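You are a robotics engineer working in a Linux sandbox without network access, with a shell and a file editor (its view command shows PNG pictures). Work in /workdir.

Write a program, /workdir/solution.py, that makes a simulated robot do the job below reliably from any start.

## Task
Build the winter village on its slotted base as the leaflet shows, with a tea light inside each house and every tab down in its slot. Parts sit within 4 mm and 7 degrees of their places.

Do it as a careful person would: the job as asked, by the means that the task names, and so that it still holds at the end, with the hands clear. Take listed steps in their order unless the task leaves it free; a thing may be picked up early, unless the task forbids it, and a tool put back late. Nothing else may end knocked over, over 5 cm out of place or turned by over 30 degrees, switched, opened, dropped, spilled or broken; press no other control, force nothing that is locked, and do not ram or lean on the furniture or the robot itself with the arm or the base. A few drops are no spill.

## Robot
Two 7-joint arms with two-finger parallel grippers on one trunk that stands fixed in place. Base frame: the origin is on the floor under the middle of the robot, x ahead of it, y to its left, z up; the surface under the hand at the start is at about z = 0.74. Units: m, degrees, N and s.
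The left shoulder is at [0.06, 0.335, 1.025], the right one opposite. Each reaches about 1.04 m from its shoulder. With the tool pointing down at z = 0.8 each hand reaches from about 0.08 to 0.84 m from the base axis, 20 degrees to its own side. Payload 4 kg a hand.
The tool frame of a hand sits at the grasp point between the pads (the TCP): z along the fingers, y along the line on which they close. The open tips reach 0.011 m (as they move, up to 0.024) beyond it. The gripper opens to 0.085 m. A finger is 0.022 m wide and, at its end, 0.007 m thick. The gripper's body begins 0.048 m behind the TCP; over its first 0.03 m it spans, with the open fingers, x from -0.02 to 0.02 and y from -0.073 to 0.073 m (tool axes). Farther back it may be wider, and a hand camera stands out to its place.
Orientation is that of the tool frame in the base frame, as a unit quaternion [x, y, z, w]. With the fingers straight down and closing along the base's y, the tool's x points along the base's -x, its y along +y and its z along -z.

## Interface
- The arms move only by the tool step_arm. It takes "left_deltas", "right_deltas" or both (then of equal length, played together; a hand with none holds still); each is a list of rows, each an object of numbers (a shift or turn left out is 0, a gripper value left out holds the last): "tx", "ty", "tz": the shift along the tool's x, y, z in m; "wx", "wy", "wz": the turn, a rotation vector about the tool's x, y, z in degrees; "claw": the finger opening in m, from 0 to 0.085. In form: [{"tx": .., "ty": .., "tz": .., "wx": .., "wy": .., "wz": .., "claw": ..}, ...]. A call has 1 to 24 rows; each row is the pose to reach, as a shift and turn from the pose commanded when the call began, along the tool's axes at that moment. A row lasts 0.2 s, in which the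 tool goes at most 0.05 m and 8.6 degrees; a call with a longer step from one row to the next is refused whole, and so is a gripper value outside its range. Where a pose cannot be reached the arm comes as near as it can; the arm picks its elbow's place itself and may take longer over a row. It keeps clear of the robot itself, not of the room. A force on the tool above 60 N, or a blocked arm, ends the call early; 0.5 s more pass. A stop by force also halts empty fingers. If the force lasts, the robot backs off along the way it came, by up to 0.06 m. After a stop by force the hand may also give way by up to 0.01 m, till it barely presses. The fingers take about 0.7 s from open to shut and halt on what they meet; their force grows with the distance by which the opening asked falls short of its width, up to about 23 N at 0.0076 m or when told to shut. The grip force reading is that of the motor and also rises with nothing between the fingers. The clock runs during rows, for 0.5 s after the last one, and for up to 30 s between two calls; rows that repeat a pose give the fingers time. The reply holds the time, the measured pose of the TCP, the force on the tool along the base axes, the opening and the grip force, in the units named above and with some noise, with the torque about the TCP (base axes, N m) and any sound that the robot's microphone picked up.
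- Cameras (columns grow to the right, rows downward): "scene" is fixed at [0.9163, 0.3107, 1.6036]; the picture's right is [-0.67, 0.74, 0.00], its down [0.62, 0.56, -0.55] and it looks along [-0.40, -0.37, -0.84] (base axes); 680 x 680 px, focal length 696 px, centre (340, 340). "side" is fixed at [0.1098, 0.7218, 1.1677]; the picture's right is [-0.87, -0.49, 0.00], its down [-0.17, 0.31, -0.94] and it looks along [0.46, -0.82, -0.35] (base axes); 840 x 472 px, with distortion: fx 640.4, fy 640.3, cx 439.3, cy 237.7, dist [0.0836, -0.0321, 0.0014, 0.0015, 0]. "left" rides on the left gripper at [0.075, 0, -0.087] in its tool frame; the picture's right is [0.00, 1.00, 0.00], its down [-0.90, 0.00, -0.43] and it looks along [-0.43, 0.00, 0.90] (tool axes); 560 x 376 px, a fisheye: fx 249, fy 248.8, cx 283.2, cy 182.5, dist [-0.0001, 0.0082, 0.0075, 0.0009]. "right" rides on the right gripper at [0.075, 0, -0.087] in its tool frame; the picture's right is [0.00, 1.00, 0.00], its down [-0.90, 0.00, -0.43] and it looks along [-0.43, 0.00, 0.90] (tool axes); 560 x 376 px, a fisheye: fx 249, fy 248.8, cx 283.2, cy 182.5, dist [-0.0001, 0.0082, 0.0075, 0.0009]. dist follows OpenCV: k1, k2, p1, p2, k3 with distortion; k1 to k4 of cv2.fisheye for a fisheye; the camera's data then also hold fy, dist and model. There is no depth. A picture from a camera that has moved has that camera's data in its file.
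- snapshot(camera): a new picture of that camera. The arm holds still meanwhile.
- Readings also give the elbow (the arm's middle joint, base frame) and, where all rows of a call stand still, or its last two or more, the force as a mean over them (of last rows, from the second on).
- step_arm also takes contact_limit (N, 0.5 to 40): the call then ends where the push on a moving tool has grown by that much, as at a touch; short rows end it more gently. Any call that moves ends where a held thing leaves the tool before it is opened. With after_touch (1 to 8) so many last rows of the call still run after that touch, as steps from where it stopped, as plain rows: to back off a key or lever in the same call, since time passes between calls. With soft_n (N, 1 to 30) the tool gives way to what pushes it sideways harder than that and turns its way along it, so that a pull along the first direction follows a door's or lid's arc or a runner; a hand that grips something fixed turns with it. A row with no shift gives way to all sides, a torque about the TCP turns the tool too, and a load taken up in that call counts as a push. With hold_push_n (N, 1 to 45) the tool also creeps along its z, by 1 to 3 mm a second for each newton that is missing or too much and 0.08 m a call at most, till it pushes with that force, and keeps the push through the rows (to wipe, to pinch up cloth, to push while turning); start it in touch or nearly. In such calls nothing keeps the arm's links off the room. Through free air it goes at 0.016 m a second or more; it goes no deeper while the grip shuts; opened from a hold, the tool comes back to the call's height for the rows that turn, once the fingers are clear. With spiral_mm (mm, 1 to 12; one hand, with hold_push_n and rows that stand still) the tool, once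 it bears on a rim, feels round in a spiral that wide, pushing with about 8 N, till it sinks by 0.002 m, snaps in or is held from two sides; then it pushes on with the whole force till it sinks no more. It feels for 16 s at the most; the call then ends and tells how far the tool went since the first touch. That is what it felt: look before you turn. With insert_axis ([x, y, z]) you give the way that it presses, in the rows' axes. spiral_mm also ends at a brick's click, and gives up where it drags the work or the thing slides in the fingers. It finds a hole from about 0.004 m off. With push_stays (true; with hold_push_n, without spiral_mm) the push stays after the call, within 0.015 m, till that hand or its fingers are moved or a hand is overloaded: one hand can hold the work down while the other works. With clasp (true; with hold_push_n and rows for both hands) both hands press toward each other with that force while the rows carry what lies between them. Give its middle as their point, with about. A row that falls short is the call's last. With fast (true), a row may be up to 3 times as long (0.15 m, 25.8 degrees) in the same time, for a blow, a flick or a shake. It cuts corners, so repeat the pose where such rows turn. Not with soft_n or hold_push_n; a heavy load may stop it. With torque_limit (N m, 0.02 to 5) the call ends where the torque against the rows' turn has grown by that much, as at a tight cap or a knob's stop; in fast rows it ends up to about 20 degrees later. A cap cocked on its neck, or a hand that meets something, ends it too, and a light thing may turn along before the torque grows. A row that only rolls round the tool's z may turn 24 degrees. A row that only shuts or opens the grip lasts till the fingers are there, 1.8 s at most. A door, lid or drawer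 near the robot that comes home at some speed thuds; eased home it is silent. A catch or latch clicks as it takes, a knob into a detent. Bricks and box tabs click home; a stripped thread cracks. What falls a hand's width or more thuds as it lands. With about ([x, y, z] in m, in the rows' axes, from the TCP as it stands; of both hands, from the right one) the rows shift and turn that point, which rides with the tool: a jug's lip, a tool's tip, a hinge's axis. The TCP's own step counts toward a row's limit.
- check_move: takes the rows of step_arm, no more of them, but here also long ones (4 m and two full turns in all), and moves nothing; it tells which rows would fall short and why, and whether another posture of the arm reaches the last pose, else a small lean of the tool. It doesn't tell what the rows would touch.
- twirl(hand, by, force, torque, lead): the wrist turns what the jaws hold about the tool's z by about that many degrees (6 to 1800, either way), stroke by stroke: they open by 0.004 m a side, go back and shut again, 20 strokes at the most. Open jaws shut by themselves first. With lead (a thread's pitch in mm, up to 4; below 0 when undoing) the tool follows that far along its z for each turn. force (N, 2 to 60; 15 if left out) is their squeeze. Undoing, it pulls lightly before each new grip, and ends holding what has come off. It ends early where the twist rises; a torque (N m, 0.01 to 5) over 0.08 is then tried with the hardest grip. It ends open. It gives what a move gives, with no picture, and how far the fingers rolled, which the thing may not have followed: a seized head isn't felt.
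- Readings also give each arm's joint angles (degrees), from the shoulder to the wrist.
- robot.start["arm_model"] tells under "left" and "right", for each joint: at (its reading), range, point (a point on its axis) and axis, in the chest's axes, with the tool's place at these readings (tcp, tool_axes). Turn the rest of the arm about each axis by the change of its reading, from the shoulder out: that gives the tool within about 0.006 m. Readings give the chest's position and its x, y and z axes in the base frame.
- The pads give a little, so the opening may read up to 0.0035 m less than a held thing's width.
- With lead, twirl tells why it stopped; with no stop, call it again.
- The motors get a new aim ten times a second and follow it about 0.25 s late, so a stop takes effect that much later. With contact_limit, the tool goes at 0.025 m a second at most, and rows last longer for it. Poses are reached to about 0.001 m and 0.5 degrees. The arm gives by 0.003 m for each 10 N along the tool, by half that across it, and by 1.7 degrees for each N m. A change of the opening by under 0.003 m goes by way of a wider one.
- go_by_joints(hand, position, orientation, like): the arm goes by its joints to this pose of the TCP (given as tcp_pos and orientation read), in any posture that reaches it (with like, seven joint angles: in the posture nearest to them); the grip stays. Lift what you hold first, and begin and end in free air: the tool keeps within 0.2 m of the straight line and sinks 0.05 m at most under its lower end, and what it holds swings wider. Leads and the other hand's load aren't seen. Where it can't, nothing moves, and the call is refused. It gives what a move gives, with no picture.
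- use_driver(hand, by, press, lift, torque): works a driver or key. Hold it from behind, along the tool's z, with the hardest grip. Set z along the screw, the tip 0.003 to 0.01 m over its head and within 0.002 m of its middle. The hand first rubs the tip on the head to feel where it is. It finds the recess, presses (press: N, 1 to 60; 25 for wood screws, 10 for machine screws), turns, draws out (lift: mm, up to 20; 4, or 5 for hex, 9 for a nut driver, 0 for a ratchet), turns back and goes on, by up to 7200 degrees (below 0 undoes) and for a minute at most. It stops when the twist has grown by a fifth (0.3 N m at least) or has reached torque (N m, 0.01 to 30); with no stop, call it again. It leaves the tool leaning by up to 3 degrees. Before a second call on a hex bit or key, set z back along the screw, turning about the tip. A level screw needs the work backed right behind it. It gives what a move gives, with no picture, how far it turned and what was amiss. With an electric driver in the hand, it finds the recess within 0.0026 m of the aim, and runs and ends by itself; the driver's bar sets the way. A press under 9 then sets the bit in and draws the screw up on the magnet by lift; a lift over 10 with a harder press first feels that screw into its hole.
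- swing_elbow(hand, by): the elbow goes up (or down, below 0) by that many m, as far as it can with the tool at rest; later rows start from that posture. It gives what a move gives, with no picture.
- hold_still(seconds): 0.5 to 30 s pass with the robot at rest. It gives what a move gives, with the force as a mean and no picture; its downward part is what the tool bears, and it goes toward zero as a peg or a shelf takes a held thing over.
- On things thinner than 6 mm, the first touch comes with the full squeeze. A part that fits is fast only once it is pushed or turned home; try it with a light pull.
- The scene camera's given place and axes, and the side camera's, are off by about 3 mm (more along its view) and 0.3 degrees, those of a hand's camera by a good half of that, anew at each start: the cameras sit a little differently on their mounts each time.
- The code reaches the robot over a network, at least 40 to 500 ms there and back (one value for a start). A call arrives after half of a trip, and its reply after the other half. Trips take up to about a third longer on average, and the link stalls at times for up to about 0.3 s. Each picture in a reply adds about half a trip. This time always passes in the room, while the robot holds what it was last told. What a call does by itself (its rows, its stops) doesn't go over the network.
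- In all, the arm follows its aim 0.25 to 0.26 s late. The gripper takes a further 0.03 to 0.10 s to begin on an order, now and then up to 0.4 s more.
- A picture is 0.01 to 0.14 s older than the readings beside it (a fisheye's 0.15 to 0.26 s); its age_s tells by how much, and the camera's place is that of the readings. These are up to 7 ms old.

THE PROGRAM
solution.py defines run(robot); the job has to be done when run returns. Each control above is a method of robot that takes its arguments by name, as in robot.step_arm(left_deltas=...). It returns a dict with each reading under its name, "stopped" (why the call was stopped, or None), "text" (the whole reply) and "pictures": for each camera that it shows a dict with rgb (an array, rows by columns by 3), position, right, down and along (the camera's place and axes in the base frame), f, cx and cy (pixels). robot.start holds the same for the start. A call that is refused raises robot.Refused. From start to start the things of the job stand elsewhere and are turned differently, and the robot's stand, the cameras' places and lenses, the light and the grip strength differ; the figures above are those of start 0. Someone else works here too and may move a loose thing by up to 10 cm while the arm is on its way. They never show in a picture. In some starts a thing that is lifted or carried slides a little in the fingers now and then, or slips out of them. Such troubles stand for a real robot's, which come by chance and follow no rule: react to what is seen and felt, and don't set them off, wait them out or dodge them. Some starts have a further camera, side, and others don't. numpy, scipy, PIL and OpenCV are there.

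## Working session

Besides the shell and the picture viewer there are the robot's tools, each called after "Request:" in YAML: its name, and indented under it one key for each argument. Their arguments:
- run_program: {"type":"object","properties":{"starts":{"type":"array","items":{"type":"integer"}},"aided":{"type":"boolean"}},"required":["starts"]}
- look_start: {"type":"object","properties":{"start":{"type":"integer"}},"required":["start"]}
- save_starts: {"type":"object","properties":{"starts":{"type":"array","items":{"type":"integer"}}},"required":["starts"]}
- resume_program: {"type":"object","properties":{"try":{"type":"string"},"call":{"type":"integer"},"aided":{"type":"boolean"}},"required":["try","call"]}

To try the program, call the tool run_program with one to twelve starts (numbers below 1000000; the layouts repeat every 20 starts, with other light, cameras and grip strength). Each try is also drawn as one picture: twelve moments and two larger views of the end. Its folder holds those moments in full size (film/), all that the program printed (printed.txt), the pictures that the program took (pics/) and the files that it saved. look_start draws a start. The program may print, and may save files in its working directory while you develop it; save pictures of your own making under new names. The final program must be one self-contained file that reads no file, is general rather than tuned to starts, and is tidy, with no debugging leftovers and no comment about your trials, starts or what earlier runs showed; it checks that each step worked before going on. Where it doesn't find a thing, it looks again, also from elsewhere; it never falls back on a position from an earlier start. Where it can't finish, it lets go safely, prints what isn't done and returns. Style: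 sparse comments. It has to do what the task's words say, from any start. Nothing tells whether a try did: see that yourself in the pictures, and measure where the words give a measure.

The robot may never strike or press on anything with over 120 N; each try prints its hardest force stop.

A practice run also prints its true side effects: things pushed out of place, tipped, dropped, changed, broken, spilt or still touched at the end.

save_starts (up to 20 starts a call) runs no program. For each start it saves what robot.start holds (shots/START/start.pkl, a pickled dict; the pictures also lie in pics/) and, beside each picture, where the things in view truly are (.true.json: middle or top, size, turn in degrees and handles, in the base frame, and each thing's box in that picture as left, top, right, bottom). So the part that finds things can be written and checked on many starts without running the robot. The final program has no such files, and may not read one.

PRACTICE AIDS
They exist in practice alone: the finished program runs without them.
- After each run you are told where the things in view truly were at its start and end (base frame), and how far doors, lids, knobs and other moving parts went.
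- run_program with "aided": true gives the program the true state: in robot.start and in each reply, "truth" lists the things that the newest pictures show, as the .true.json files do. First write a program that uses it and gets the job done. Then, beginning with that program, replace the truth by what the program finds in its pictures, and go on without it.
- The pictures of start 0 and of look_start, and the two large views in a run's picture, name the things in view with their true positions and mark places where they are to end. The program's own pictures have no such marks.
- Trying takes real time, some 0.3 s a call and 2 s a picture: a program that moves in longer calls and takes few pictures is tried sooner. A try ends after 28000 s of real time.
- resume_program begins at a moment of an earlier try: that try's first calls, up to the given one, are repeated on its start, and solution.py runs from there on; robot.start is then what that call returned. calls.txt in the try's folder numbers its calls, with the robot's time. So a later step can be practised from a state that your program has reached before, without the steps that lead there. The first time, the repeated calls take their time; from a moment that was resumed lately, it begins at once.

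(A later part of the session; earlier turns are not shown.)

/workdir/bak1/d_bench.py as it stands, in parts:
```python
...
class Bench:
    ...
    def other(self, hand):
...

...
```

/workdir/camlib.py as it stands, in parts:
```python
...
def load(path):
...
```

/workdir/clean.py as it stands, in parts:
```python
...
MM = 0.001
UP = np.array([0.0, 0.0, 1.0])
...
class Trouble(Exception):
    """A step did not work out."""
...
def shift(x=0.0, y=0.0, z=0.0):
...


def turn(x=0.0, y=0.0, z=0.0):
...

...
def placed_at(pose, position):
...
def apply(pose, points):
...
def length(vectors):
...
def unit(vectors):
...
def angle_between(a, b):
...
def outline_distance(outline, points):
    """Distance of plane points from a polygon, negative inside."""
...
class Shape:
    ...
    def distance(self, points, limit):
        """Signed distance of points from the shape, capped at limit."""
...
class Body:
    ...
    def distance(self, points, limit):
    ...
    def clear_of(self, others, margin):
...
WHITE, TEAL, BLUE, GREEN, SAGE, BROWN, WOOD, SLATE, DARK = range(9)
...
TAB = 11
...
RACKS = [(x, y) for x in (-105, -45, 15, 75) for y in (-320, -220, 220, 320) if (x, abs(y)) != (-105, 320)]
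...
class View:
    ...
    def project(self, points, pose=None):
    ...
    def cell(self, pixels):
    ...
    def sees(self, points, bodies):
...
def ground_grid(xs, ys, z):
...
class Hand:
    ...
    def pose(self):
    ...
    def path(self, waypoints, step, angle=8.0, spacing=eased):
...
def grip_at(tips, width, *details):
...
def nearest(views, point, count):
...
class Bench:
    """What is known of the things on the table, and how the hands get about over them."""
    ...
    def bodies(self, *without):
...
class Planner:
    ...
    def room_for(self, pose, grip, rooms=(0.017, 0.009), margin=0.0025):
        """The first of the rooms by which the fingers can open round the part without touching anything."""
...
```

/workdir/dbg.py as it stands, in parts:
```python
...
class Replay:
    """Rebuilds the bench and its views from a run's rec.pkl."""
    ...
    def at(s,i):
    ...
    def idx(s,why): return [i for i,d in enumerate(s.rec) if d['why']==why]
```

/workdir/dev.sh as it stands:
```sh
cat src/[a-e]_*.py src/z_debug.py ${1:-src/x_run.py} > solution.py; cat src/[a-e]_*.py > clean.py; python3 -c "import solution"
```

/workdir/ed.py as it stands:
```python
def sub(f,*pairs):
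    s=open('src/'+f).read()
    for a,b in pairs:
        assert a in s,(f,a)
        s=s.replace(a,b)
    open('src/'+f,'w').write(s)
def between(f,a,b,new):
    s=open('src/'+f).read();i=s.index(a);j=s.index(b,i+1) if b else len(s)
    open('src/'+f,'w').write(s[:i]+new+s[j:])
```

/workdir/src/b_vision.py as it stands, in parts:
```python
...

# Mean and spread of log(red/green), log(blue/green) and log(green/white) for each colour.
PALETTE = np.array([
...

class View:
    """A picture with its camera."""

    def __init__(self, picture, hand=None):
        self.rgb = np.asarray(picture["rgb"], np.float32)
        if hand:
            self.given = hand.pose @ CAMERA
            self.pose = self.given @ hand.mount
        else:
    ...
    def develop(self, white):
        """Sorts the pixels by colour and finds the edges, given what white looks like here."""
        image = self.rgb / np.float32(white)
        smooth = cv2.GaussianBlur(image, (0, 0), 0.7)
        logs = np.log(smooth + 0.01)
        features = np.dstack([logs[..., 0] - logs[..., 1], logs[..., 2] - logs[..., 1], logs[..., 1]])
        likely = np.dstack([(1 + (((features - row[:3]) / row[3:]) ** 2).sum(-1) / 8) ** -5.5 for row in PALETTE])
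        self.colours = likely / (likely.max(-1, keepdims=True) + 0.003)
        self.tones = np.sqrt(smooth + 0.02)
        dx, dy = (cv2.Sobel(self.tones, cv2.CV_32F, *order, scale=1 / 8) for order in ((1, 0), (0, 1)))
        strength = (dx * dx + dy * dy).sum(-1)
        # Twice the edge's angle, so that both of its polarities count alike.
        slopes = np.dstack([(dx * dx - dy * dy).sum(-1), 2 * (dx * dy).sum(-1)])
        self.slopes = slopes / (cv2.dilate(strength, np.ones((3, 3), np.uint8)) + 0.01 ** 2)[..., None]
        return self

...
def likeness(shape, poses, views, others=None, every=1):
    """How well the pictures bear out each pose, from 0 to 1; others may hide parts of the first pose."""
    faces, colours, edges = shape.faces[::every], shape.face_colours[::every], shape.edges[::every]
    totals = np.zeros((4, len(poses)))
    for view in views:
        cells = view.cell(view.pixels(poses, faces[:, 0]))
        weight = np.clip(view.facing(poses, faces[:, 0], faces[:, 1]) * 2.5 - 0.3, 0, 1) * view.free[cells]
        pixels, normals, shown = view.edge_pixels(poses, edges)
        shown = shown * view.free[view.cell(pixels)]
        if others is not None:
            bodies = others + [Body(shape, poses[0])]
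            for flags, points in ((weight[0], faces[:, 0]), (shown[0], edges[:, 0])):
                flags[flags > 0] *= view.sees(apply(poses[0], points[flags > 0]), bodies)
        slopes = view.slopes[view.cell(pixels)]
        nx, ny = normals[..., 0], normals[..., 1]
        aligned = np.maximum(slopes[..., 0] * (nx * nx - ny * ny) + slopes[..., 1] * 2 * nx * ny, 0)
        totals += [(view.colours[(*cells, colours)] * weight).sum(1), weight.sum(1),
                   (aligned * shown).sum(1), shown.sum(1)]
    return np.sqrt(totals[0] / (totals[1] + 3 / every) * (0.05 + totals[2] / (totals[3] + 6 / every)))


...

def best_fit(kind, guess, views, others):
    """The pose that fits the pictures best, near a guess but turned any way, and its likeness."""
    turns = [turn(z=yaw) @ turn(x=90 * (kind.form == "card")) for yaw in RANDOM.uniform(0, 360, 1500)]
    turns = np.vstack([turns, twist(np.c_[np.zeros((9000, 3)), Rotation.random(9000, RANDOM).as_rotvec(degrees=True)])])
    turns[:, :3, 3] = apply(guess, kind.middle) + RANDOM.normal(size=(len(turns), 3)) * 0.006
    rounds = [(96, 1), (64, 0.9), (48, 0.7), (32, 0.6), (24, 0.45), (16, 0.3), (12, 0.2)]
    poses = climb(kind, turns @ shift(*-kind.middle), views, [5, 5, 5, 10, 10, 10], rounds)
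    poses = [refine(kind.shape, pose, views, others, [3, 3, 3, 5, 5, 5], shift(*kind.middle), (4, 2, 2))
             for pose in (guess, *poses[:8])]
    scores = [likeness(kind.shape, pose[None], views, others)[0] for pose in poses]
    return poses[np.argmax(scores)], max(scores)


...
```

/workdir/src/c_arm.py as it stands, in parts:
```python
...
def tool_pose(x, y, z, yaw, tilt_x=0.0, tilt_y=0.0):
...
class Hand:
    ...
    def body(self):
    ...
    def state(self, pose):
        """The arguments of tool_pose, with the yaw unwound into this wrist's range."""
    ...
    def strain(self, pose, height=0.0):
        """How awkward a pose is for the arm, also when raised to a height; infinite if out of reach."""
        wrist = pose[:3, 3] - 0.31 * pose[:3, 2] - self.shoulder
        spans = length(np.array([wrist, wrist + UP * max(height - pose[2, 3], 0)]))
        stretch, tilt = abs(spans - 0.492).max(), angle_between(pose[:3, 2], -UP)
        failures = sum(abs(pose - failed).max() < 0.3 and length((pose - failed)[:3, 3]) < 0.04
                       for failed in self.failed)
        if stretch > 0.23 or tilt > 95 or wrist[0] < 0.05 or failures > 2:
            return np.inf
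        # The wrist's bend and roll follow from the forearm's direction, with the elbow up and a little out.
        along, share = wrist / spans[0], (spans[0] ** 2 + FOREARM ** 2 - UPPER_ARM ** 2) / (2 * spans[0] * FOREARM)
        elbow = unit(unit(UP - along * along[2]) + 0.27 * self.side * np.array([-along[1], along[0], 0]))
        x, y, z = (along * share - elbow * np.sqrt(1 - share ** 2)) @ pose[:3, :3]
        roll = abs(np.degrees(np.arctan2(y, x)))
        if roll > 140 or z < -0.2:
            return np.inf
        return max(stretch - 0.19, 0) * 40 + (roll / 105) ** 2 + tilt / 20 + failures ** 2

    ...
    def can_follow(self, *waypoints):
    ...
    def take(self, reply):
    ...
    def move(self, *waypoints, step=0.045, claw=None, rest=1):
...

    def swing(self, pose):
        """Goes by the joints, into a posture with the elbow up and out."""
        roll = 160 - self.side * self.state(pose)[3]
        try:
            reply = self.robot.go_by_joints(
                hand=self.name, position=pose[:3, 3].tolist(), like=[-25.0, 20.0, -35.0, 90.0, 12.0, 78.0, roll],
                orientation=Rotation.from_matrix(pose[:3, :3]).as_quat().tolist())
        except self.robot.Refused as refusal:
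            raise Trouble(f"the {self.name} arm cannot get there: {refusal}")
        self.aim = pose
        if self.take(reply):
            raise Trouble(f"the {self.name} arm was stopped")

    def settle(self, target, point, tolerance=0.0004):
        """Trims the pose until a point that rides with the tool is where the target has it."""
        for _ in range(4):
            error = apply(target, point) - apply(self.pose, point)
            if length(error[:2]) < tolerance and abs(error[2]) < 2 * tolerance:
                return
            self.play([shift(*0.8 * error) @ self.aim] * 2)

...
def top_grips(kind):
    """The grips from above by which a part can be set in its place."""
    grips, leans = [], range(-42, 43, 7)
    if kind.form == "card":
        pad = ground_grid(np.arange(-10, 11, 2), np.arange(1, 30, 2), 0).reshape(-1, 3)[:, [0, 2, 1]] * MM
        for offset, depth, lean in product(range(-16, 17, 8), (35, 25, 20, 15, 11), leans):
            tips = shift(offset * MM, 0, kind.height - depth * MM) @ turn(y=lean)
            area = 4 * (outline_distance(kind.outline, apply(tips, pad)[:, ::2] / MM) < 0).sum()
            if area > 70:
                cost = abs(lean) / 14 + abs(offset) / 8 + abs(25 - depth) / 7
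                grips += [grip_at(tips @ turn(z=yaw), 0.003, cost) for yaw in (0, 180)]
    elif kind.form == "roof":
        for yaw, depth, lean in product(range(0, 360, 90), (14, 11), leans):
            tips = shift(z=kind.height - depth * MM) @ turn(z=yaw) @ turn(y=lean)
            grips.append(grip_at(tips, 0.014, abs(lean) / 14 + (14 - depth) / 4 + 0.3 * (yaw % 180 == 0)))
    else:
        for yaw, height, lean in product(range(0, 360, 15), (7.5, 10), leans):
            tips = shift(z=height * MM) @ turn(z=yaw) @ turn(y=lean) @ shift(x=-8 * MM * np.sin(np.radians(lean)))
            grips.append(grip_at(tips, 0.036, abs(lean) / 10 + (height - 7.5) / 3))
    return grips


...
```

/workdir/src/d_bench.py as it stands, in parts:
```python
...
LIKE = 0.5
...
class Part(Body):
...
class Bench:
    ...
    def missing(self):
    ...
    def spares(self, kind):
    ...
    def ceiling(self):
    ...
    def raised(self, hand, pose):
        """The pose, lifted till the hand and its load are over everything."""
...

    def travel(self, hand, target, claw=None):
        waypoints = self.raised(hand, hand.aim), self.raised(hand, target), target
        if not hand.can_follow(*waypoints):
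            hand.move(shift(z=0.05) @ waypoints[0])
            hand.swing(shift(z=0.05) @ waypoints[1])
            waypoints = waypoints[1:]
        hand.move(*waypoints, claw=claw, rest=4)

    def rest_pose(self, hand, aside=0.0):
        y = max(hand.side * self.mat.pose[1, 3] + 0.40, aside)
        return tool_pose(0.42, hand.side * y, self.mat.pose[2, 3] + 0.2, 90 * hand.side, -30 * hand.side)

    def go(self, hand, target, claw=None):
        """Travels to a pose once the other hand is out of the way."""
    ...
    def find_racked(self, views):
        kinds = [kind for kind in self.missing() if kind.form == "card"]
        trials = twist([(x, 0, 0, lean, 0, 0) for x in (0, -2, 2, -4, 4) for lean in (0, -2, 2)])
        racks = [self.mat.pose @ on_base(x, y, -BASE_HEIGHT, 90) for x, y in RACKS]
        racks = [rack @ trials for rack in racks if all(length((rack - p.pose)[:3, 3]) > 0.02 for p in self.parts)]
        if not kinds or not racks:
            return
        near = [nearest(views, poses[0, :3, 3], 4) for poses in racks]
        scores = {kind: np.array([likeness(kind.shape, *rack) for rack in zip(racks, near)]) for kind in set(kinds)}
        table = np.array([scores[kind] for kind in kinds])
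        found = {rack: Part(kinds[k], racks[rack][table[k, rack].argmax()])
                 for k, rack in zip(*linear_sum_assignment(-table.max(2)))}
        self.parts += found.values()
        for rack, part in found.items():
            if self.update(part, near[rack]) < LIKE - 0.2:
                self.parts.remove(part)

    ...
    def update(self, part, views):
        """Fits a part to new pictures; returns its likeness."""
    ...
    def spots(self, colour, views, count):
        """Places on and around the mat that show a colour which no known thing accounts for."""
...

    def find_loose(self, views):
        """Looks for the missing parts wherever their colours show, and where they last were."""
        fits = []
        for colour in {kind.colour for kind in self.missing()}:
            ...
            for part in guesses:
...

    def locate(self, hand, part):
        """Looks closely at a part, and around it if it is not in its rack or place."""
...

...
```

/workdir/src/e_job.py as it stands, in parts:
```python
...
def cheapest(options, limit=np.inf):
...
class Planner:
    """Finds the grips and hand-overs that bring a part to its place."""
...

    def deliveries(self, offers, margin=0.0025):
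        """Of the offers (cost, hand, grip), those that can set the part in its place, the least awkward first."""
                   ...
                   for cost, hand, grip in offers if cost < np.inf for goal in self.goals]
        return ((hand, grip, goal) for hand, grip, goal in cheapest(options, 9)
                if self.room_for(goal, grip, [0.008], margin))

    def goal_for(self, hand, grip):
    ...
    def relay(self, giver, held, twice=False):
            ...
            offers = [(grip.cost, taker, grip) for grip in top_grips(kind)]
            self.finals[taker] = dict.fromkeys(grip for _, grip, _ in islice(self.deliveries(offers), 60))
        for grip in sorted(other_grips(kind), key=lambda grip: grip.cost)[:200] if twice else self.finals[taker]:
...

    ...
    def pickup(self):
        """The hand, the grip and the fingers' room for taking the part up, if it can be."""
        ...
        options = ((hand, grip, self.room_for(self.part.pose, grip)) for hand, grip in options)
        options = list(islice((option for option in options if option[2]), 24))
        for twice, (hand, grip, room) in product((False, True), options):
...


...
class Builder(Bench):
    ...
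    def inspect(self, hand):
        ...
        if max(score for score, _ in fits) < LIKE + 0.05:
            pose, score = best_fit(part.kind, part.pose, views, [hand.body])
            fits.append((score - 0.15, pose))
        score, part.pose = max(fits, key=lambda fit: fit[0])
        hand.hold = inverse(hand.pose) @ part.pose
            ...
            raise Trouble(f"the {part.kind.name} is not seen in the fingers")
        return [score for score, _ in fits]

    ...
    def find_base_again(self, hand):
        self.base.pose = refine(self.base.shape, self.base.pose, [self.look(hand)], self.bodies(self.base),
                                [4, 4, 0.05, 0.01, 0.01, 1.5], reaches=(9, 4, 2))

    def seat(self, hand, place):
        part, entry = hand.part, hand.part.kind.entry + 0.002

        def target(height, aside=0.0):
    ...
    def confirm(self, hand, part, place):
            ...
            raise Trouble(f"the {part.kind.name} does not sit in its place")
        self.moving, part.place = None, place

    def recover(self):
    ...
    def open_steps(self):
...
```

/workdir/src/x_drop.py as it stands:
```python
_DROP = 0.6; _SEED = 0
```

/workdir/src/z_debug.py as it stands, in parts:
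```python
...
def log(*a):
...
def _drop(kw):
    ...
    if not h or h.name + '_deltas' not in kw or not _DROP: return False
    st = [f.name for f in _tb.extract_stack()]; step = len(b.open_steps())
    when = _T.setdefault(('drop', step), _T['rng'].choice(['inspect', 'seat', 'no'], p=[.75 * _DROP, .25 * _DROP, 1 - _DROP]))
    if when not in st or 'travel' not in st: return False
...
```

View /workdir/v/a.png

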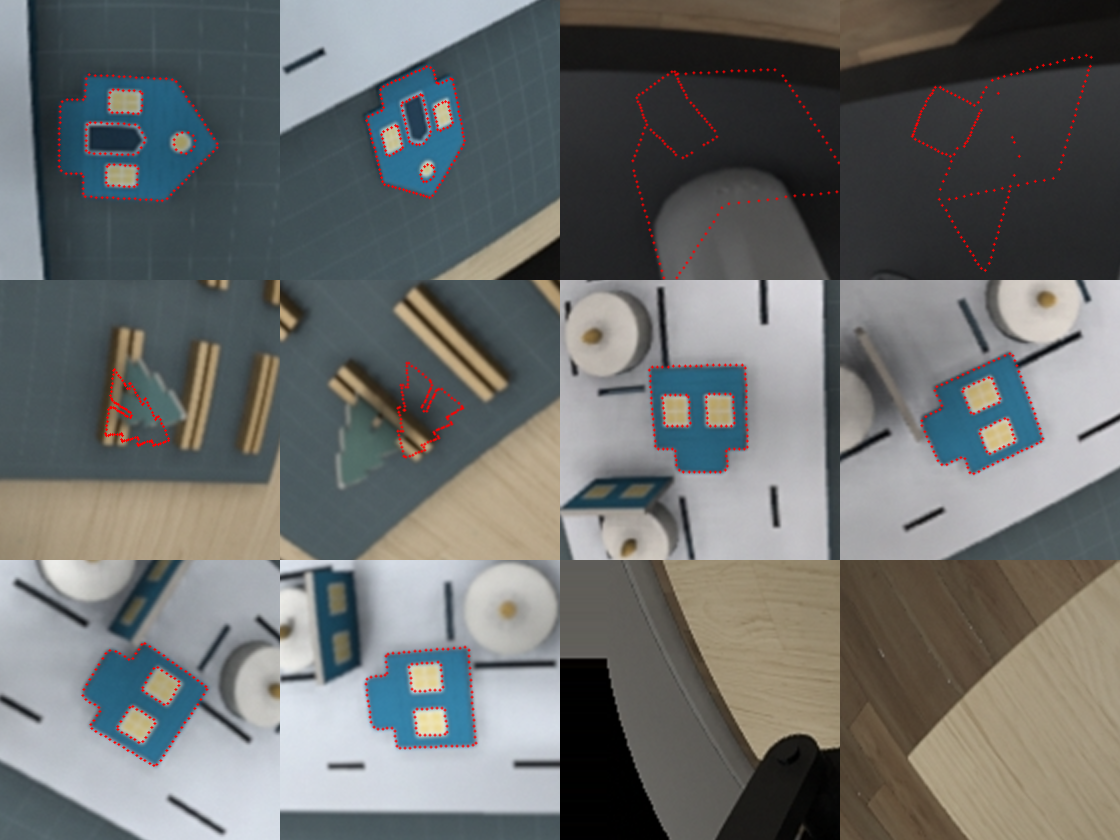

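```bash
cd /workdir && cat > t_pal2.py <<'E'
from dbg import *
import sys,collections
D=collections.defaultdict(list)
for run in sys.argv[1:]:
    R=Replay(run)
    for i,d in enumerate(R.rec):
        if d['why'] not in('look_at','locate','inspect','review') : continue
        v=R.at(i);b=R.b;sm=v.tones**2-.02;lg=np.log(sm+.01);F=np.dstack([lg[...,0]-lg[...,1],lg[...,2]-lg[...,1],lg[...,1]])
        for p in b.parts+[b.mat]:
            if p is not b.mat:
                if length(p.centre-v.eye)>.3: continue
                c=apply(p.pose,[0,0,p.kind.height/2])
                if p.kind.name not in('fence','bear') and not any('centre' in t and length(t['centre']-c)<.002 for t in d['truth']): continue
            pts=apply(p.pose,p.shape.faces[:,0]);n=p.shape.faces[:,1]@p.pose[:3,:3].T
            ok=(n*unit(v.eye-pts)).sum(1)>.35;ok[ok]=v.sees(pts[ok],[x for x in b.bodies() if x is not b.mat or p is b.mat]+[R.h.mate.body])
            for col in set(p.shape.face_colours):
                for up in (0,1):
                    m=ok&(p.shape.face_colours==col)&((n[:,2]>.6)==up)
                    if m.sum()>7: D[col,up,'mat' if p is b.mat else p.kind.form].append(np.median(F[v.cell(v.project(pts[m]))],0))
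pickle.dump(dict(D),open('pal2.pkl','wb'))
for k in sorted(D):
    a=np.array(D[k]);print('WHITE TEAL BLUE GREEN SAGE BROWN WOOD SLATE'.split()[k[0]],k[1:],len(a),*np.percentile(a,[4,50,96],axis=0).T)
E
time python3 t_pal2.py 013_start{0,3,9,17} 011_start{2,8,32,37}; cat > t2.py <<'E'
from dbg import *
for run,c in (('013_start3',(0.482,-0.127,0.757)),('013_start9',(0.403,-0.065,0.765))):
    R=Replay(run); vs=[R.at(i) for i in R.idx('survey')[-8:]]
    for v in nearest(vs,np.array(c),4):
        lg=np.log(v.tones[v.cell(v.project(np.array(c)))]**2-.01);print(np.array([lg[0]-lg[1],lg[2]-lg[1],lg[1]]))
E
python3 t2.py
```

```text
WHITE (0, 'card') 65 [-0.04  0.03  0.07] [-0.13 -0.07 -0.04] [-1.   -0.74 -0.52]
WHITE (0, 'light') 112 [0.   0.02 0.05] [-0.1  -0.06 -0.04] [-1.11 -0.68 -0.39]
WHITE (1, 'light') 428 [0.01 0.03 0.04] [-0.07 -0.06 -0.02] [-0.85 -0.1   0.11]
WHITE (1, 'roof') 368 [0.   0.01 0.02] [-0.02 -0.01 -0.01] [-0.29 -0.09  0.07]
TEAL (0, 'card') 417 [-0.7  -0.58  0.02] [-0.1  -0.03 -0.01] [-1.17 -0.72 -0.07]
TEAL (0, 'roof') 124 [-0.72 -0.67 -0.52] [-0.06 -0.02 -0.01] [-1.07 -0.8  -0.57]
TEAL (1, 'card') 12 [-0.7  -0.67 -0.61] [-0.01 -0.01 -0.01] [-0.55 -0.32 -0.08]
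TEAL (1, 'roof') 143 [-0.66 -0.61 -0.47] [-0.02 -0.01 -0.  ] [-0.83 -0.14 -0.03]
BLUE (0, 'card') 331 [-0.9  -0.63 -0.15] [0.03 0.16 0.2 ] [-1.49 -1.15 -0.77]
BLUE (0, 'roof') 90 [-0.87 -0.78 -0.68] [0.16 0.19 0.21] [-1.62 -1.18 -0.96]
BLUE (1, 'card') 35 [-0.87 -0.78 -0.67] [0.19 0.2  0.21] [-0.98 -0.64 -0.48]
BLUE (1, 'roof') 114 [-0.75 -0.67 -0.5 ] [0.15 0.19 0.2 ] [-1.77 -0.54 -0.4 ]
GREEN (0, 'card') 113 [-0.65 -0.57 -0.19] [-0.28 -0.16 -0.13] [-1.38 -1.13 -0.93]
SAGE (0, 'card') 109 [-0.27 -0.22 -0.18] [-0.13 -0.09 -0.01] [-1.   -0.81 -0.49]
SAGE (1, 'card') 4 [-0.27 -0.26 -0.24] [-0.02 -0.02 -0.02] [-0.43 -0.25 -0.14]
BROWN (0, 'card') 94 [0.21 0.26 0.28] [-0.44 -0.42 -0.35] [-1.38 -1.26 -1.14]
WOOD (0, 'card') 580 [-0.07  0.03  0.09] [-0.35 -0.25 -0.13] [-1.11 -0.66 -0.33]
WOOD (0, 'light') 85 [0.08 0.13 0.2 ] [-0.47 -0.27 -0.17] [-1.62 -0.65 -0.34]
WOOD (0, 'mat') 652 [0.03 0.12 0.19] [-0.41 -0.28 -0.14] [-1.68 -1.35 -1.13]
WOOD (1, 'card') 43 [0.01 0.07 0.11] [-0.38 -0.26 -0.19] [-0.54 -0.09  0.06]
WOOD (1, 'mat') 696 [0.02 0.21 0.28] [-0.57 -0.41 -0.24] [-1.46 -1.03 -0.56]
SLATE (1, 'mat') 742 [-0.12 -0.12 -0.11] [-0.    0.    0.01] [-0.91 -0.85 -0.78]
[-0.56 -0.12 -0.55]
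[-0.56 -0.13 -0.6 ]
[-0.54 -0.12 -0.48]
[-0.6  -0.12 -0.47]
[-0.58 -0.13 -0.55]
[-0.54 -0.11 -0.49]
[-0.59 -0.12 -0.45]
[-0.59 -0.12 -0.52]
real	1m8.900s
user	1m8.400s
sys	0m0.576s
```

```bash
cd /workdir && cat > t2.py <<'E'
from dbg import *
for run in ('013_start3','013_start9','013_start0','013_start17','011_start2','011_start32'):
    R=Replay(run);A=[];B=[]
    for i in R.idx('survey')[:8]:
        v=R.at(i);b=R.b
        for L,pts in ((A,[(x+d,y+e,-9) for x,y in RACKS for d in(-4.8,4.8) for e in (-28,28)]),(B,[(x,y,-26) for x in range(-150,100,20) for y in (-400,400,-430,430)]+[(128,y,-26) for y in range(-380,380,40)])):
            p=apply(b.mat.pose,np.array(pts)*MM);p=p[v.sees(p,[])&(length(p-v.eye)<.36)]
            lg=np.log(v.tones[v.cell(v.project(p))]**2-.01);L+=list(np.c_[lg[:,0]-lg[:,1],lg[:,2]-lg[:,1],lg[:,1]])
    print(run,*np.percentile(A,[25,50,90],axis=0).T,'|',*np.percentile(B,[10,50,90],axis=0).T)
E
python3 t2.py
```

```text
013_start3 [0.13 0.15 0.18] [-0.31 -0.28 -0.18] [-0.67 -0.5  -0.35] | [0.12 0.12 0.13] [-0.23 -0.21 -0.2 ] [-0.37 -0.31 -0.24]
013_start9 [0.14 0.16 0.19] [-0.32 -0.3  -0.18] [-0.74 -0.52 -0.33] | [0.12 0.13 0.13] [-0.23 -0.22 -0.2 ] [-0.43 -0.32 -0.28]
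013_start0 [0.14 0.17 0.2 ] [-0.33 -0.3  -0.17] [-0.87 -0.68 -0.39] | [0.12 0.13 0.13] [-0.24 -0.22 -0.2 ] [-0.41 -0.33 -0.24]
013_start17 [0.14 0.16 0.19] [-0.32 -0.29 -0.18] [-0.65 -0.51 -0.32] | [0.11 0.12 0.13] [-0.24 -0.21 -0.19] [-0.39 -0.33 -0.26]
011_start2 [0.15 0.16 0.18] [-0.32 -0.29 -0.18] [-0.61 -0.48 -0.31] | [0.12 0.12 0.13] [-0.23 -0.21 -0.19] [-0.42 -0.26 -0.21]
011_start32 [0.14 0.16 0.18] [-0.31 -0.29 -0.17] [-0.63 -0.49 -0.32] | [0.11 0.12 0.13] [-0.23 -0.21 -0.2 ] [-0.4  -0.32 -0.23]
```

```bash
cd /workdir && grep -A4 'call 448 :' runs/013_start9/log.txt | cut -c1-200; cat > e1.py <<'E'
from ed import *
between('b_vision.py','# Mean and spread','class View','''# Mean and spread of log(red/green), log(blue/green) and log(green/white), for upright and for lying faces.
PALETTE = [
    (WHITE, (0.02, -0.06, -0.68), (0.035, 0.045, 0.30)), (WHITE, (0.015, -0.025, -0.10), (0.03, 0.04, 0.30)),
    (TEAL, (-0.58, -0.05, -0.75), (0.16, 0.04, 0.35)), (TEAL, (-0.62, -0.01, -0.25), (0.14, 0.035, 0.30)),
    (BLUE, (-0.70, 0.15, -1.15), (0.28, 0.07, 0.40)), (BLUE, (-0.74, 0.20, -0.62), (0.22, 0.05, 0.30)),
    (GREEN, (-0.57, -0.16, -1.15), (0.10, 0.035, 0.30)), (GREEN, (-0.57, -0.12, -0.55), (0.10, 0.03, 0.30)),
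    (SAGE, (-0.225, -0.08, -0.80), (0.05, 0.035, 0.30)), (SAGE, (-0.25, -0.03, -0.28), (0.05, 0.03, 0.25)),
    (BROWN, (0.26, -0.41, -1.25), (0.045, 0.08, 0.25)), (BROWN, (0.25, -0.37, -0.72), (0.04, 0.06, 0.22)),
    (WOOD, (0.04, -0.26, -0.55), (0.08, 0.10, 0.45)), (WOOD, (0.145, -0.26, -0.42), (0.04, 0.07, 0.25)),
    (SLATE, (-0.12, 0.00, -0.95), (0.03, 0.025, 0.28)), (DARK, (0.00, 0.00, -2.00), (0.15, 0.20, 0.45))]


''')
sub('b_vision.py',('''        likely = np.dstack([(1 + (((features - row[:3]) / row[3:]) ** 2).sum(-1) / 8) ** -5.5 for row in PALETTE])
''','''        likely = np.zeros(self.free.shape + (DARK + 1,), np.float32)
        for colour, mean, spread in PALETTE:
            likely[..., colour] += (1 + (((features - np.float32(mean)) / np.float32(spread)) ** 2).sum(-1) / 8) ** -5.5
'''),
('''    return np.sqrt(totals[0] / (totals[1] + 3 / every) * (0.05 + totals[2] / (totals[3] + 6 / every)))
''','''    # A pose of which little shows is not borne out, however well that little fits.
    colour, outline = totals[::2] / np.hypot(totals[1::2], [[0.16 * len(faces)], [0.06 * len(edges)]])
    return np.sqrt(colour * (0.05 + outline))
'''),
('def best_fit(kind, guess, views, others):','def fitted_poses(kind, guess, views, others):'),
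('"""The pose that fits the pictures best, near a guess but turned any way, and its likeness."""','"""Poses that fit the pictures, near a guess but turned any way, each after its likeness."""'),
('''    scores = [likeness(kind.shape, pose[None], views, others)[0] for pose in poses]
    return poses[np.argmax(scores)], max(scores)
''','''    return [(likeness(kind.shape, pose[None], views, others)[0], pose) for pose in poses]
'''))
sub('e_job.py',('''            pose, score = best_fit(part.kind, part.pose, views, [hand.body])
            fits.append((score - 0.15, pose))
''','''            fits += [(score - 0.15, pose) for score, pose in fitted_poses(part.kind, part.pose, views, [hand.body])]
'''),('return [score for score, _ in fits]','return [score for score, _ in fits[:2]] + [score]'),
('        self.moving, part.place = None, place\n','        self.moving, part.place, part.pose = None, place, self.base.pose @ place\n'),
('''                                [4, 4, 0.05, 0.01, 0.01, 1.5], reaches=(9, 4, 2))
''','''                                [4, 4, 0.05, 0.01, 0.01, 1.5], reaches=(9, 4, 2))
        for part in self.parts:
            if part.place is not None:
                part.pose = self.base.pose @ part.place
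'''))
between('d_bench.py','    def find_loose','    def locate','''    def rests(self, part):
        """Tells whether a part could lie as it was fitted; a flat card is set level with what bears it."""
        firm, skin = [self.base, self.mat, self.table], part.skin
        gap = min(body.distance(skin, 0.01) for body in firm)
        if gap > 0.003 and part.clear_of(self.parts, 0.003) or not part.clear_of(self.parts, -0.002):
            return False
        if gap < -0.003:
            above = skin[part.shape.skin[:, 2] > TAB * MM]
            return part.pose[2, 2] > 0.85 and min(body.distance(above, 0.01) for body in firm) > -0.002
        if gap < 0.003 and part.kind.form == "card" and abs(part.pose[2, 1]) > 0.95:
            part.pose = shift(z=-gap - 0.0003) @ part.pose
        return True

    def find_loose(self, views):
        """Looks for the missing parts wherever their colours show, and where they last were."""
        fits = []
        for colour in {kind.colour for kind in self.missing()}:
            kinds = [kind for kind in self.missing() if kind.colour == colour]
            guesses = [part for part in self.lost if part.kind in kinds]
            guesses += [Part(kind, shift(*spot - kind.middle)) for spot in self.spots(colour, views, len(kinds) + 2)
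                        for kind in set(kinds)]
            for guess in guesses:
                near = nearest(views, guess.centre, 3)
                if len(near) > 1:
                    fits += [(score, Part(guess.kind, pose))
                             for score, pose in fitted_poses(guess.kind, guess.pose, near, self.bodies())]
        for score, part in sorted(fits, key=lambda fit: -fit[0]):
            apart = all(length(part.centre - other.centre) > 0.012 for other in self.parts if other.kind is part.kind)
            if part.kind in self.missing() and score > LIKE and apart and self.rests(part):
                self.parts.append(part)
        return fits

''')
sub('d_bench.py',('if self.update(part, near[rack]) < LIKE - 0.2:','if self.update(part, near[rack]) < LIKE - 0.32:'))
between('d_bench.py','    def travel','    def rest_pose','''    def travel(self, hand, target, claw=None):
        """Goes up, across and down; failing that by way of an easy posture, or else by the joints."""
        start, end = self.raised(hand, hand.aim), self.raised(hand, target)
        x, y, z, yaw, *tilt = hand.state(start)
        detours = [tool_pose(x, y, z, 165 * hand.side, *tilt), tool_pose(x, y, z, yaw)]
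        for route in [[]] + [[self.raised(hand, detour)] for detour in detours]:
            if hand.can_follow(start, *route, end, target):
                return hand.move(start, *route, end, target, claw=claw, rest=4)
        hand.move(placed_at(start, (x, y, max(z, self.ceiling() + 0.17))))
        hand.swing(shift(z=0.05) @ end)
        hand.move(end, target, claw=claw, rest=4)

''')
sub('c_arm.py',('if roll > 140 or z < -0.2:','if roll > 140 - 0.6 * tilt or not -0.2 < z < 0.92:'))
between('c_arm.py','    def swing','    def settle','''    def swing(self, pose):
        """Goes by the joints, if possible into a posture with the elbow up and out."""
        goal = dict(hand=self.name, position=pose[:3, 3].tolist(),
                    orientation=Rotation.from_matrix(pose[:3, :3]).as_quat().tolist())
        for posture in dict(like=[-25.0, 20.0, -35.0, 90.0, 12.0, 78.0, 160 - self.side * self.state(pose)[3]]), {}:
            with suppress(self.robot.Refused):
                reply, self.aim = self.robot.go_by_joints(**goal, **posture), pose
                if not self.take(reply):
                    return
        raise Trouble(f"the {self.name} arm finds no way to where it is needed")

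''')
E
python3 e1.py; sh dev.sh; cat > t2.py <<'E'
from dbg import *
import time
R=Replay('013_start17');i=[i for i,d in enumerate(R.rec) if d['n']>984][0];R.at(i);b=R.b
for snap in (0,1):
    for p in b.parts:
        if p.place is not None and snap: p.pose=b.base.pose@p.place
    k,pl=[s for s in b.steps if s[0].name=='short fir crown'][0];p=b.spares(k)[0]
    t=time.time();P=Planner(b,p,pl);r=P.pickup();print(snap,r and (r[0].name,r[1].cost,r[1].width,r[0].state(p.pose@r[1].pose)),{h.name:len(f) for h,f in P.finals.items()},time.time()-t)
E
python3 t2.py
```

```text
[797] TROUBLE in inspect call 448 : the blue gable wall slipped out of the fingers
[816]   loose 462 [0.84 0.84 0.67 0.28] [('blue gable wall', [371, 29, 750], 'truth-est [ 0.24 -0.29 -0.53] tilt 90/90')] missing []
[840]   update blue gable wall 0.82 [-0.3 -0.3 -0.6  0.   0.5 -0.1] truth-est [-0.33 -0.23 -0.24] tilt 90/90
[840]   loose 470 [0.84 0.83 0.82 0.36] [('blue gable wall', [364, 20, 738], 'truth-est [ 6.72  9.31 11.32] tilt 90/51')] missing []
[863] TROUBLE in close_on call 479 : the fingers did not close on the blue gable wall
0 None {'left': 8, 'right': 0} 19.402178287506104
1 None {'left': 14, 'right': 0} 20.374643087387085
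```

```bash
cd /workdir
cat > t_plan.py <<'E'
from dbg import *
import time,json,glob,sys
R=Replay('013_start17');i=[i for i,d in enumerate(R.rec) if d['why']=='look_at'][0]
L=set()
for s in range(20):
    T=json.load(open(glob.glob(f'shots/{s}/pics/*scene.true.json')[0]));T=T if isinstance(T,list) else T.get('things',T)
    t=[t for t in T if 'tall fir foot' in str(t.get('name'))]
    if t: c=t[0].get('centre',t[0].get('middle'));L.add((round(c[0]-.077,3),round(c[1]+.22,2)))
print(sorted(L))
for x,y in [(.435,-.06),(.435,.14),(.585,-.06),(.585,.14),(.585,.04)]:
    R.at(i);b=R.b;S=shift(x-b.base.pose[0,3],y-b.base.pose[1,3])
    for o in b.bodies()+[b.table,b.leaflet]: o.pose=S@o.pose
    out=[]
    for k,pl in b.steps:
        p=min(b.spares(k),key=lambda p:length(p.centre-(b.base.pose@pl)[:3,3]))
        if k.form=='card' and (len(sys.argv)<2 or sys.argv[1] in k.name):
            t=time.time();P=Planner(b,p,pl);r=P.pickup();d=r and P.goal_for(*r[:2]) is not None
            if not d or r[1].cost>0: out.append(f"{k.name}: "+(f"{r[0].name[0]} c{r[1].cost:.1f} tips{(apply(r[1].pose,[0,0,.0244])*1e3-[0,0,k.height*1e3])[::2].round()} lean{angle_between(r[1].pose[:3,2],-UP):.0f} {'' if d else 'RELAY'}" if r else 'NONE')+' %.0fs'%(time.time()-t))
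        p.place=pl;p.pose=b.base.pose@pl
    print((x,y),' | '.join(out))
E
python3 - <<'E'
import sys;sys.path.insert(0,'/workdir')
from ed import *
sub('e_job.py',('def deliveries(self, offers, margin=0.0025)','def deliveries(self, offers, margin=0.0018)'))
E
sh dev.sh; python3 t_plan.py
```

```text
[(0.435, -0.06), (0.435, -0.01), (0.435, 0.04), (0.435, 0.09), (0.435, 0.14), (0.485, -0.06), (0.485, 0.04), (0.485, 0.09), (0.485, 0.14), (0.535, 0.04), (0.535, 0.14), (0.585, -0.01), (0.585, 0.04)]
(0.435, -0.06) blue side wall: l c0.7 tips[  0. -20.] lean0  0s | blue side wall: r c0.7 tips[ -0. -20.] lean0  0s | short fir crown: r c2.0 tips[ -0. -11.] lean0  0s | tall fir crown: l c1.4 tips[  0. -15.] lean0  0s | fence: r c4.5 tips[ 16. -11.] lean7  1s
(0.435, 0.14) blue side wall: l c0.7 tips[  0. -20.] lean0  0s | blue side wall: r c0.7 tips[ -0. -20.] lean0  0s | short fir crown: l c2.0 tips[  0. -11.] lean0  0s | tall fir crown: l c1.4 tips[  0. -15.] lean0  0s | fence: l c4.5 tips[-16. -11.] lean7  1s
(0.585, -0.06) blue side wall: l c0.7 tips[  0. -20.] lean0  0s | blue side wall: r c0.7 tips[ -0. -20.] lean0  0s | teal side wall: l c1.0 tips[ -0. -25.] lean14  0s | teal side wall: l c0.5 tips[ -0. -25.] lean7  0s | short fir crown: r c2.0 tips[ -0. -11.] lean0  0s | tall fir crown: l c2.9 tips[ -0. -15.] lean21  0s | fence: r c4.5 tips[-16. -11.] lean7  1s
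(0.585, 0.14) blue side wall: l c0.7 tips[ -0. -20.] lean0  0s | blue side wall: r c3.2 tips[ -8. -20.] lean21  0s | teal gable wall: l c0.5 tips[ -0. -25.] lean7  0s | teal gable wall: r c0.5 tips[  0. -25.] lean7  0s | tall fir foot: r c0.5 tips[  0. -25.] lean7  0s | short fir crown: l c3.0 tips[ -0. -11.] lean14  0s | tall fir crown: l c1.4 tips[  0. -15.] lean0  0s | fence: r c4.5 tips[-16. -11.] lean7  1s
(0.585, 0.04) blue side wall: l c0.7 tips[  0. -20.] lean0  0s | blue side wall: r c1.2 tips[  0. -20.] lean7  0s | short fir crown: r c3.5 tips[ -0. -11.] lean21  0s | tall fir crown: l c1.9 tips[ -0. -15.] lean7  0s | fence: r c4.5 tips[-16. -11.] lean7  1s
```

```bash
cd /workdir && cat > t2.py <<'E'
from dbg import *
R=Replay('013_start17');i=[i for i,d in enumerate(R.rec) if d['why']=='look_at'][0];R.at(i);b=R.b
pad = ground_grid(np.arange(-10, 11, 2), np.arange(1, 30, 2), 0).reshape(-1, 3)[:, [0, 2, 1]] * MM
for k,pl in b.steps:
    p=b.spares(k)[0]
    if k.name in('fence','short fir crown','tall fir crown'):
        P=Planner(b,p,pl);print(k.name)
        for lean in range(0,57,7):
            out=[]
            for off,dep in product(range(-20,21,4),(11,15,20,25,30,35,40)):
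                tips=shift(off*MM,0,k.height-dep*MM)@turn(y=lean)
                A=[4*(outline_distance(k.outline,apply(shift(z=s*MM)@tips,pad)[:,::2]/MM)<0).sum() for s in(0,10)]
                g=grip_at(tips,.003)
                if A[0]>70 and any(P.room_for(G,g,[.008],.0018) or P.room_for(G,grip_at(tips@turn(z=180),.003),[.008],.0018) for G in P.goals): out.append((int(A[0]),int(A[1]),off,dep))
            print('  ',lean,sorted(out)[::-1][:4])
    p.place=pl;p.pose=b.base.pose@pl
E
python3 t2.py
```

```text
short fir crown
   0 [(172, 88, 16, 40), (172, 88, -16, 40), (136, 60, 16, 35), (136, 60, -16, 35)]
   7 [(120, 60, 16, 40), (108, 40, -20, 40), (88, 36, 16, 35), (88, 20, -16, 25)]
   14 [(116, 40, -20, 35), (84, 56, 16, 40), (84, 12, -20, 30), (76, 0, 0, 11)]
   21 [(92, 4, -20, 25), (84, 0, 0, 11)]
   28 [(80, 0, 0, 11), (80, 0, -20, 20)]
   35 []
   42 [(104, 52, 12, 40), (76, 0, -20, 15), (72, 0, -16, 11)]
   49 [(84, 44, 12, 40)]
   56 [(76, 40, 12, 40), (76, 0, -20, 11)]
tall fir crown
   0 [(176, 84, 16, 40), (176, 84, -16, 40), (132, 16, 0, 15), (128, 52, 16, 35)]
   7 [(140, 16, -4, 15), (132, 52, 16, 40), (132, 16, 0, 15), (128, 48, -16, 30)]
   14 [(180, 80, -20, 40), (148, 20, -4, 15), (132, 32, -20, 35), (124, 16, 0, 15)]
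   21 [(152, 28, -4, 15), (136, 24, -20, 30), (136, 20, 0, 15), (112, 12, -16, 20)]
   28 [(136, 16, 0, 15), (136, 16, -20, 25), (112, 4, 4, 15), (108, 12, -8, 11)]
   35 [(148, 16, 0, 15), (112, 8, -4, 11), (108, 16, -8, 11), (104, 0, -16, 15)]
   42 [(144, 20, 0, 15), (144, 16, -20, 20), (128, 12, -16, 15), (116, 12, -4, 11)]
   49 [(156, 24, -16, 15), (124, 20, -12, 11), (112, 4, -20, 15), (96, 0, 0, 11)]
   56 [(152, 24, -12, 11), (132, 16, -20, 15), (128, 8, -16, 11), (108, 0, 0, 11)]
fence
   0 []
   7 [(184, 28, 20, 15), (144, 4, 16, 11), (120, 4, 20, 11)]
   14 [(252, 44, 12, 15), (232, 44, 16, 15), (164, 28, 20, 15), (152, 4, 12, 11)]
   21 [(248, 52, 4, 15), (168, 8, 0, 11), (164, 12, 12, 11), (156, 12, 4, 11)]
   28 [(148, 16, 16, 11), (96, 4, 20, 11)]
   35 [(148, 20, 16, 11), (88, 8, 20, 11)]
   42 [(148, 28, 16, 11), (136, 28, 20, 15), (80, 12, 20, 11)]
   49 [(208, 68, 16, 15), (156, 40, 16, 11), (128, 32, 20, 15), (80, 12, 20, 11)]
   56 [(204, 72, 16, 15), (196, 44, 12, 11), (152, 48, 16, 11), (128, 40, 20, 15)]
```

```bash
cd /workdir && cat > e1.py <<'E'
from ed import *
sub('c_arm.py',('product(range(-16, 17, 8), (35, 25, 20, 15, 11), leans)','product(range(-16, 17, 4), (40, 25, 20, 15, 11), leans)'),
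('cost = abs(lean) / 14 + abs(offset) / 8 + abs(25 - depth) / 7','cost = abs(lean) / 14 + abs(offset) / 16 + max(300 / area, 1) + abs(1 - 25 / depth) - 1'))
sub('e_job.py',('cheapest(options, 9)','cheapest(options, 11)'),('self.deliveries(offers), 60)','self.deliveries(offers), 120)'),('if option[2]), 24)','if option[2]), 40)'))
sub('z_debug.py',("p=[.75 * _DROP, .25 * _DROP, 1 - _DROP]","p=[.75 * q, .25 * q, 1 - q]"),("step = len(b.open_steps())","step = len(b.open_steps()); q = _DROP * (.15 if 'wall' in h.part.kind.name else 1)"))
E
python3 e1.py; printf '_DROP = 0.75; _SEED = 1\n' > src/x_drop.py; sh dev.sh src/x_drop.py; python3 t_plan.py | cut -c1-700
```

```text
[(0.435, -0.06), (0.435, -0.01), (0.435, 0.04), (0.435, 0.09), (0.435, 0.14), (0.485, -0.06), (0.485, 0.04), (0.485, 0.09), (0.485, 0.14), (0.535, 0.04), (0.535, 0.14), (0.585, -0.01), (0.585, 0.04)]
(0.435, -0.06) blue side wall: l c0.2 tips[  0. -20.] lean0  0s | blue side wall: r c0.2 tips[ -0. -20.] lean0  0s | short fir crown: r c2.1 tips[ 16. -40.] lean0  0s | tall fir crown: l c2.1 tips[ 16. -40.] lean0  0s | fence: r c3.9 tips[ 16. -11.] lean7  1s
(0.435, 0.14) blue side wall: l c0.2 tips[  0. -20.] lean0  0s | blue side wall: r c0.2 tips[ -0. -20.] lean0  0s | short fir crown: l c2.1 tips[-16. -40.] lean0  0s | tall fir crown: l c1.9 tips[  0. -15.] lean0  0s | fence: l c2.6 tips[-12. -15.] lean14  1s
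(0.585, -0.06) blue side wall: l c0.2 tips[  0. -20.] lean0  0s | blue side wall: r c0.2 tips[ -0. -20.] lean0  0s | teal side wall: l c0.8 tips[  4. -25.] lean7  0s | teal side wall: l c0.5 tips[ -0. -25.] lean7  0s | short fir crown: r c2.1 tips[-16. -40.] lean0  0s | tall fir crown: l c3.4 tips[ -0. -15.] lean21  0s | fence: r c2.6 tips[ 12. -15.] lean14  2s
(0.585, 0.14) blue side wall: l c0.2 tips[ -0. -20.] lean0  0s | blue side wall: r c2.2 tips[ -8. -20.] lean21  0s | teal gable wall: l c0.5 tips[ -0. -25.] lean7  0s | teal gable wall: r c0.5 tips[  0. -25.] lean7  0s | tall fir foot: r c0.5 tips[  0. -25.] lean7  0s | short fir crown: l c3.4 tips[ 16. -40.] lean7  0s | tall fir crown: l c2.1 tips[ 16. -40.] lean0  0s | fence: r c2.6 tips[-12. -15.] lean14  1s
(0.585, 0.04) blue side wall: l c0.2 tips[  0. -20.] lean0  0s | blue side wall: r c0.8 tips[  0. -20.] lean7  0s | short fir crown: r c4.9 tips[-16. -40.] lean14  1s | tall fir crown: l c3.1 tips[ 16. -40.] lean7  0s | fence: r c2.6 tips[-12. -15.] lean14  2s
```

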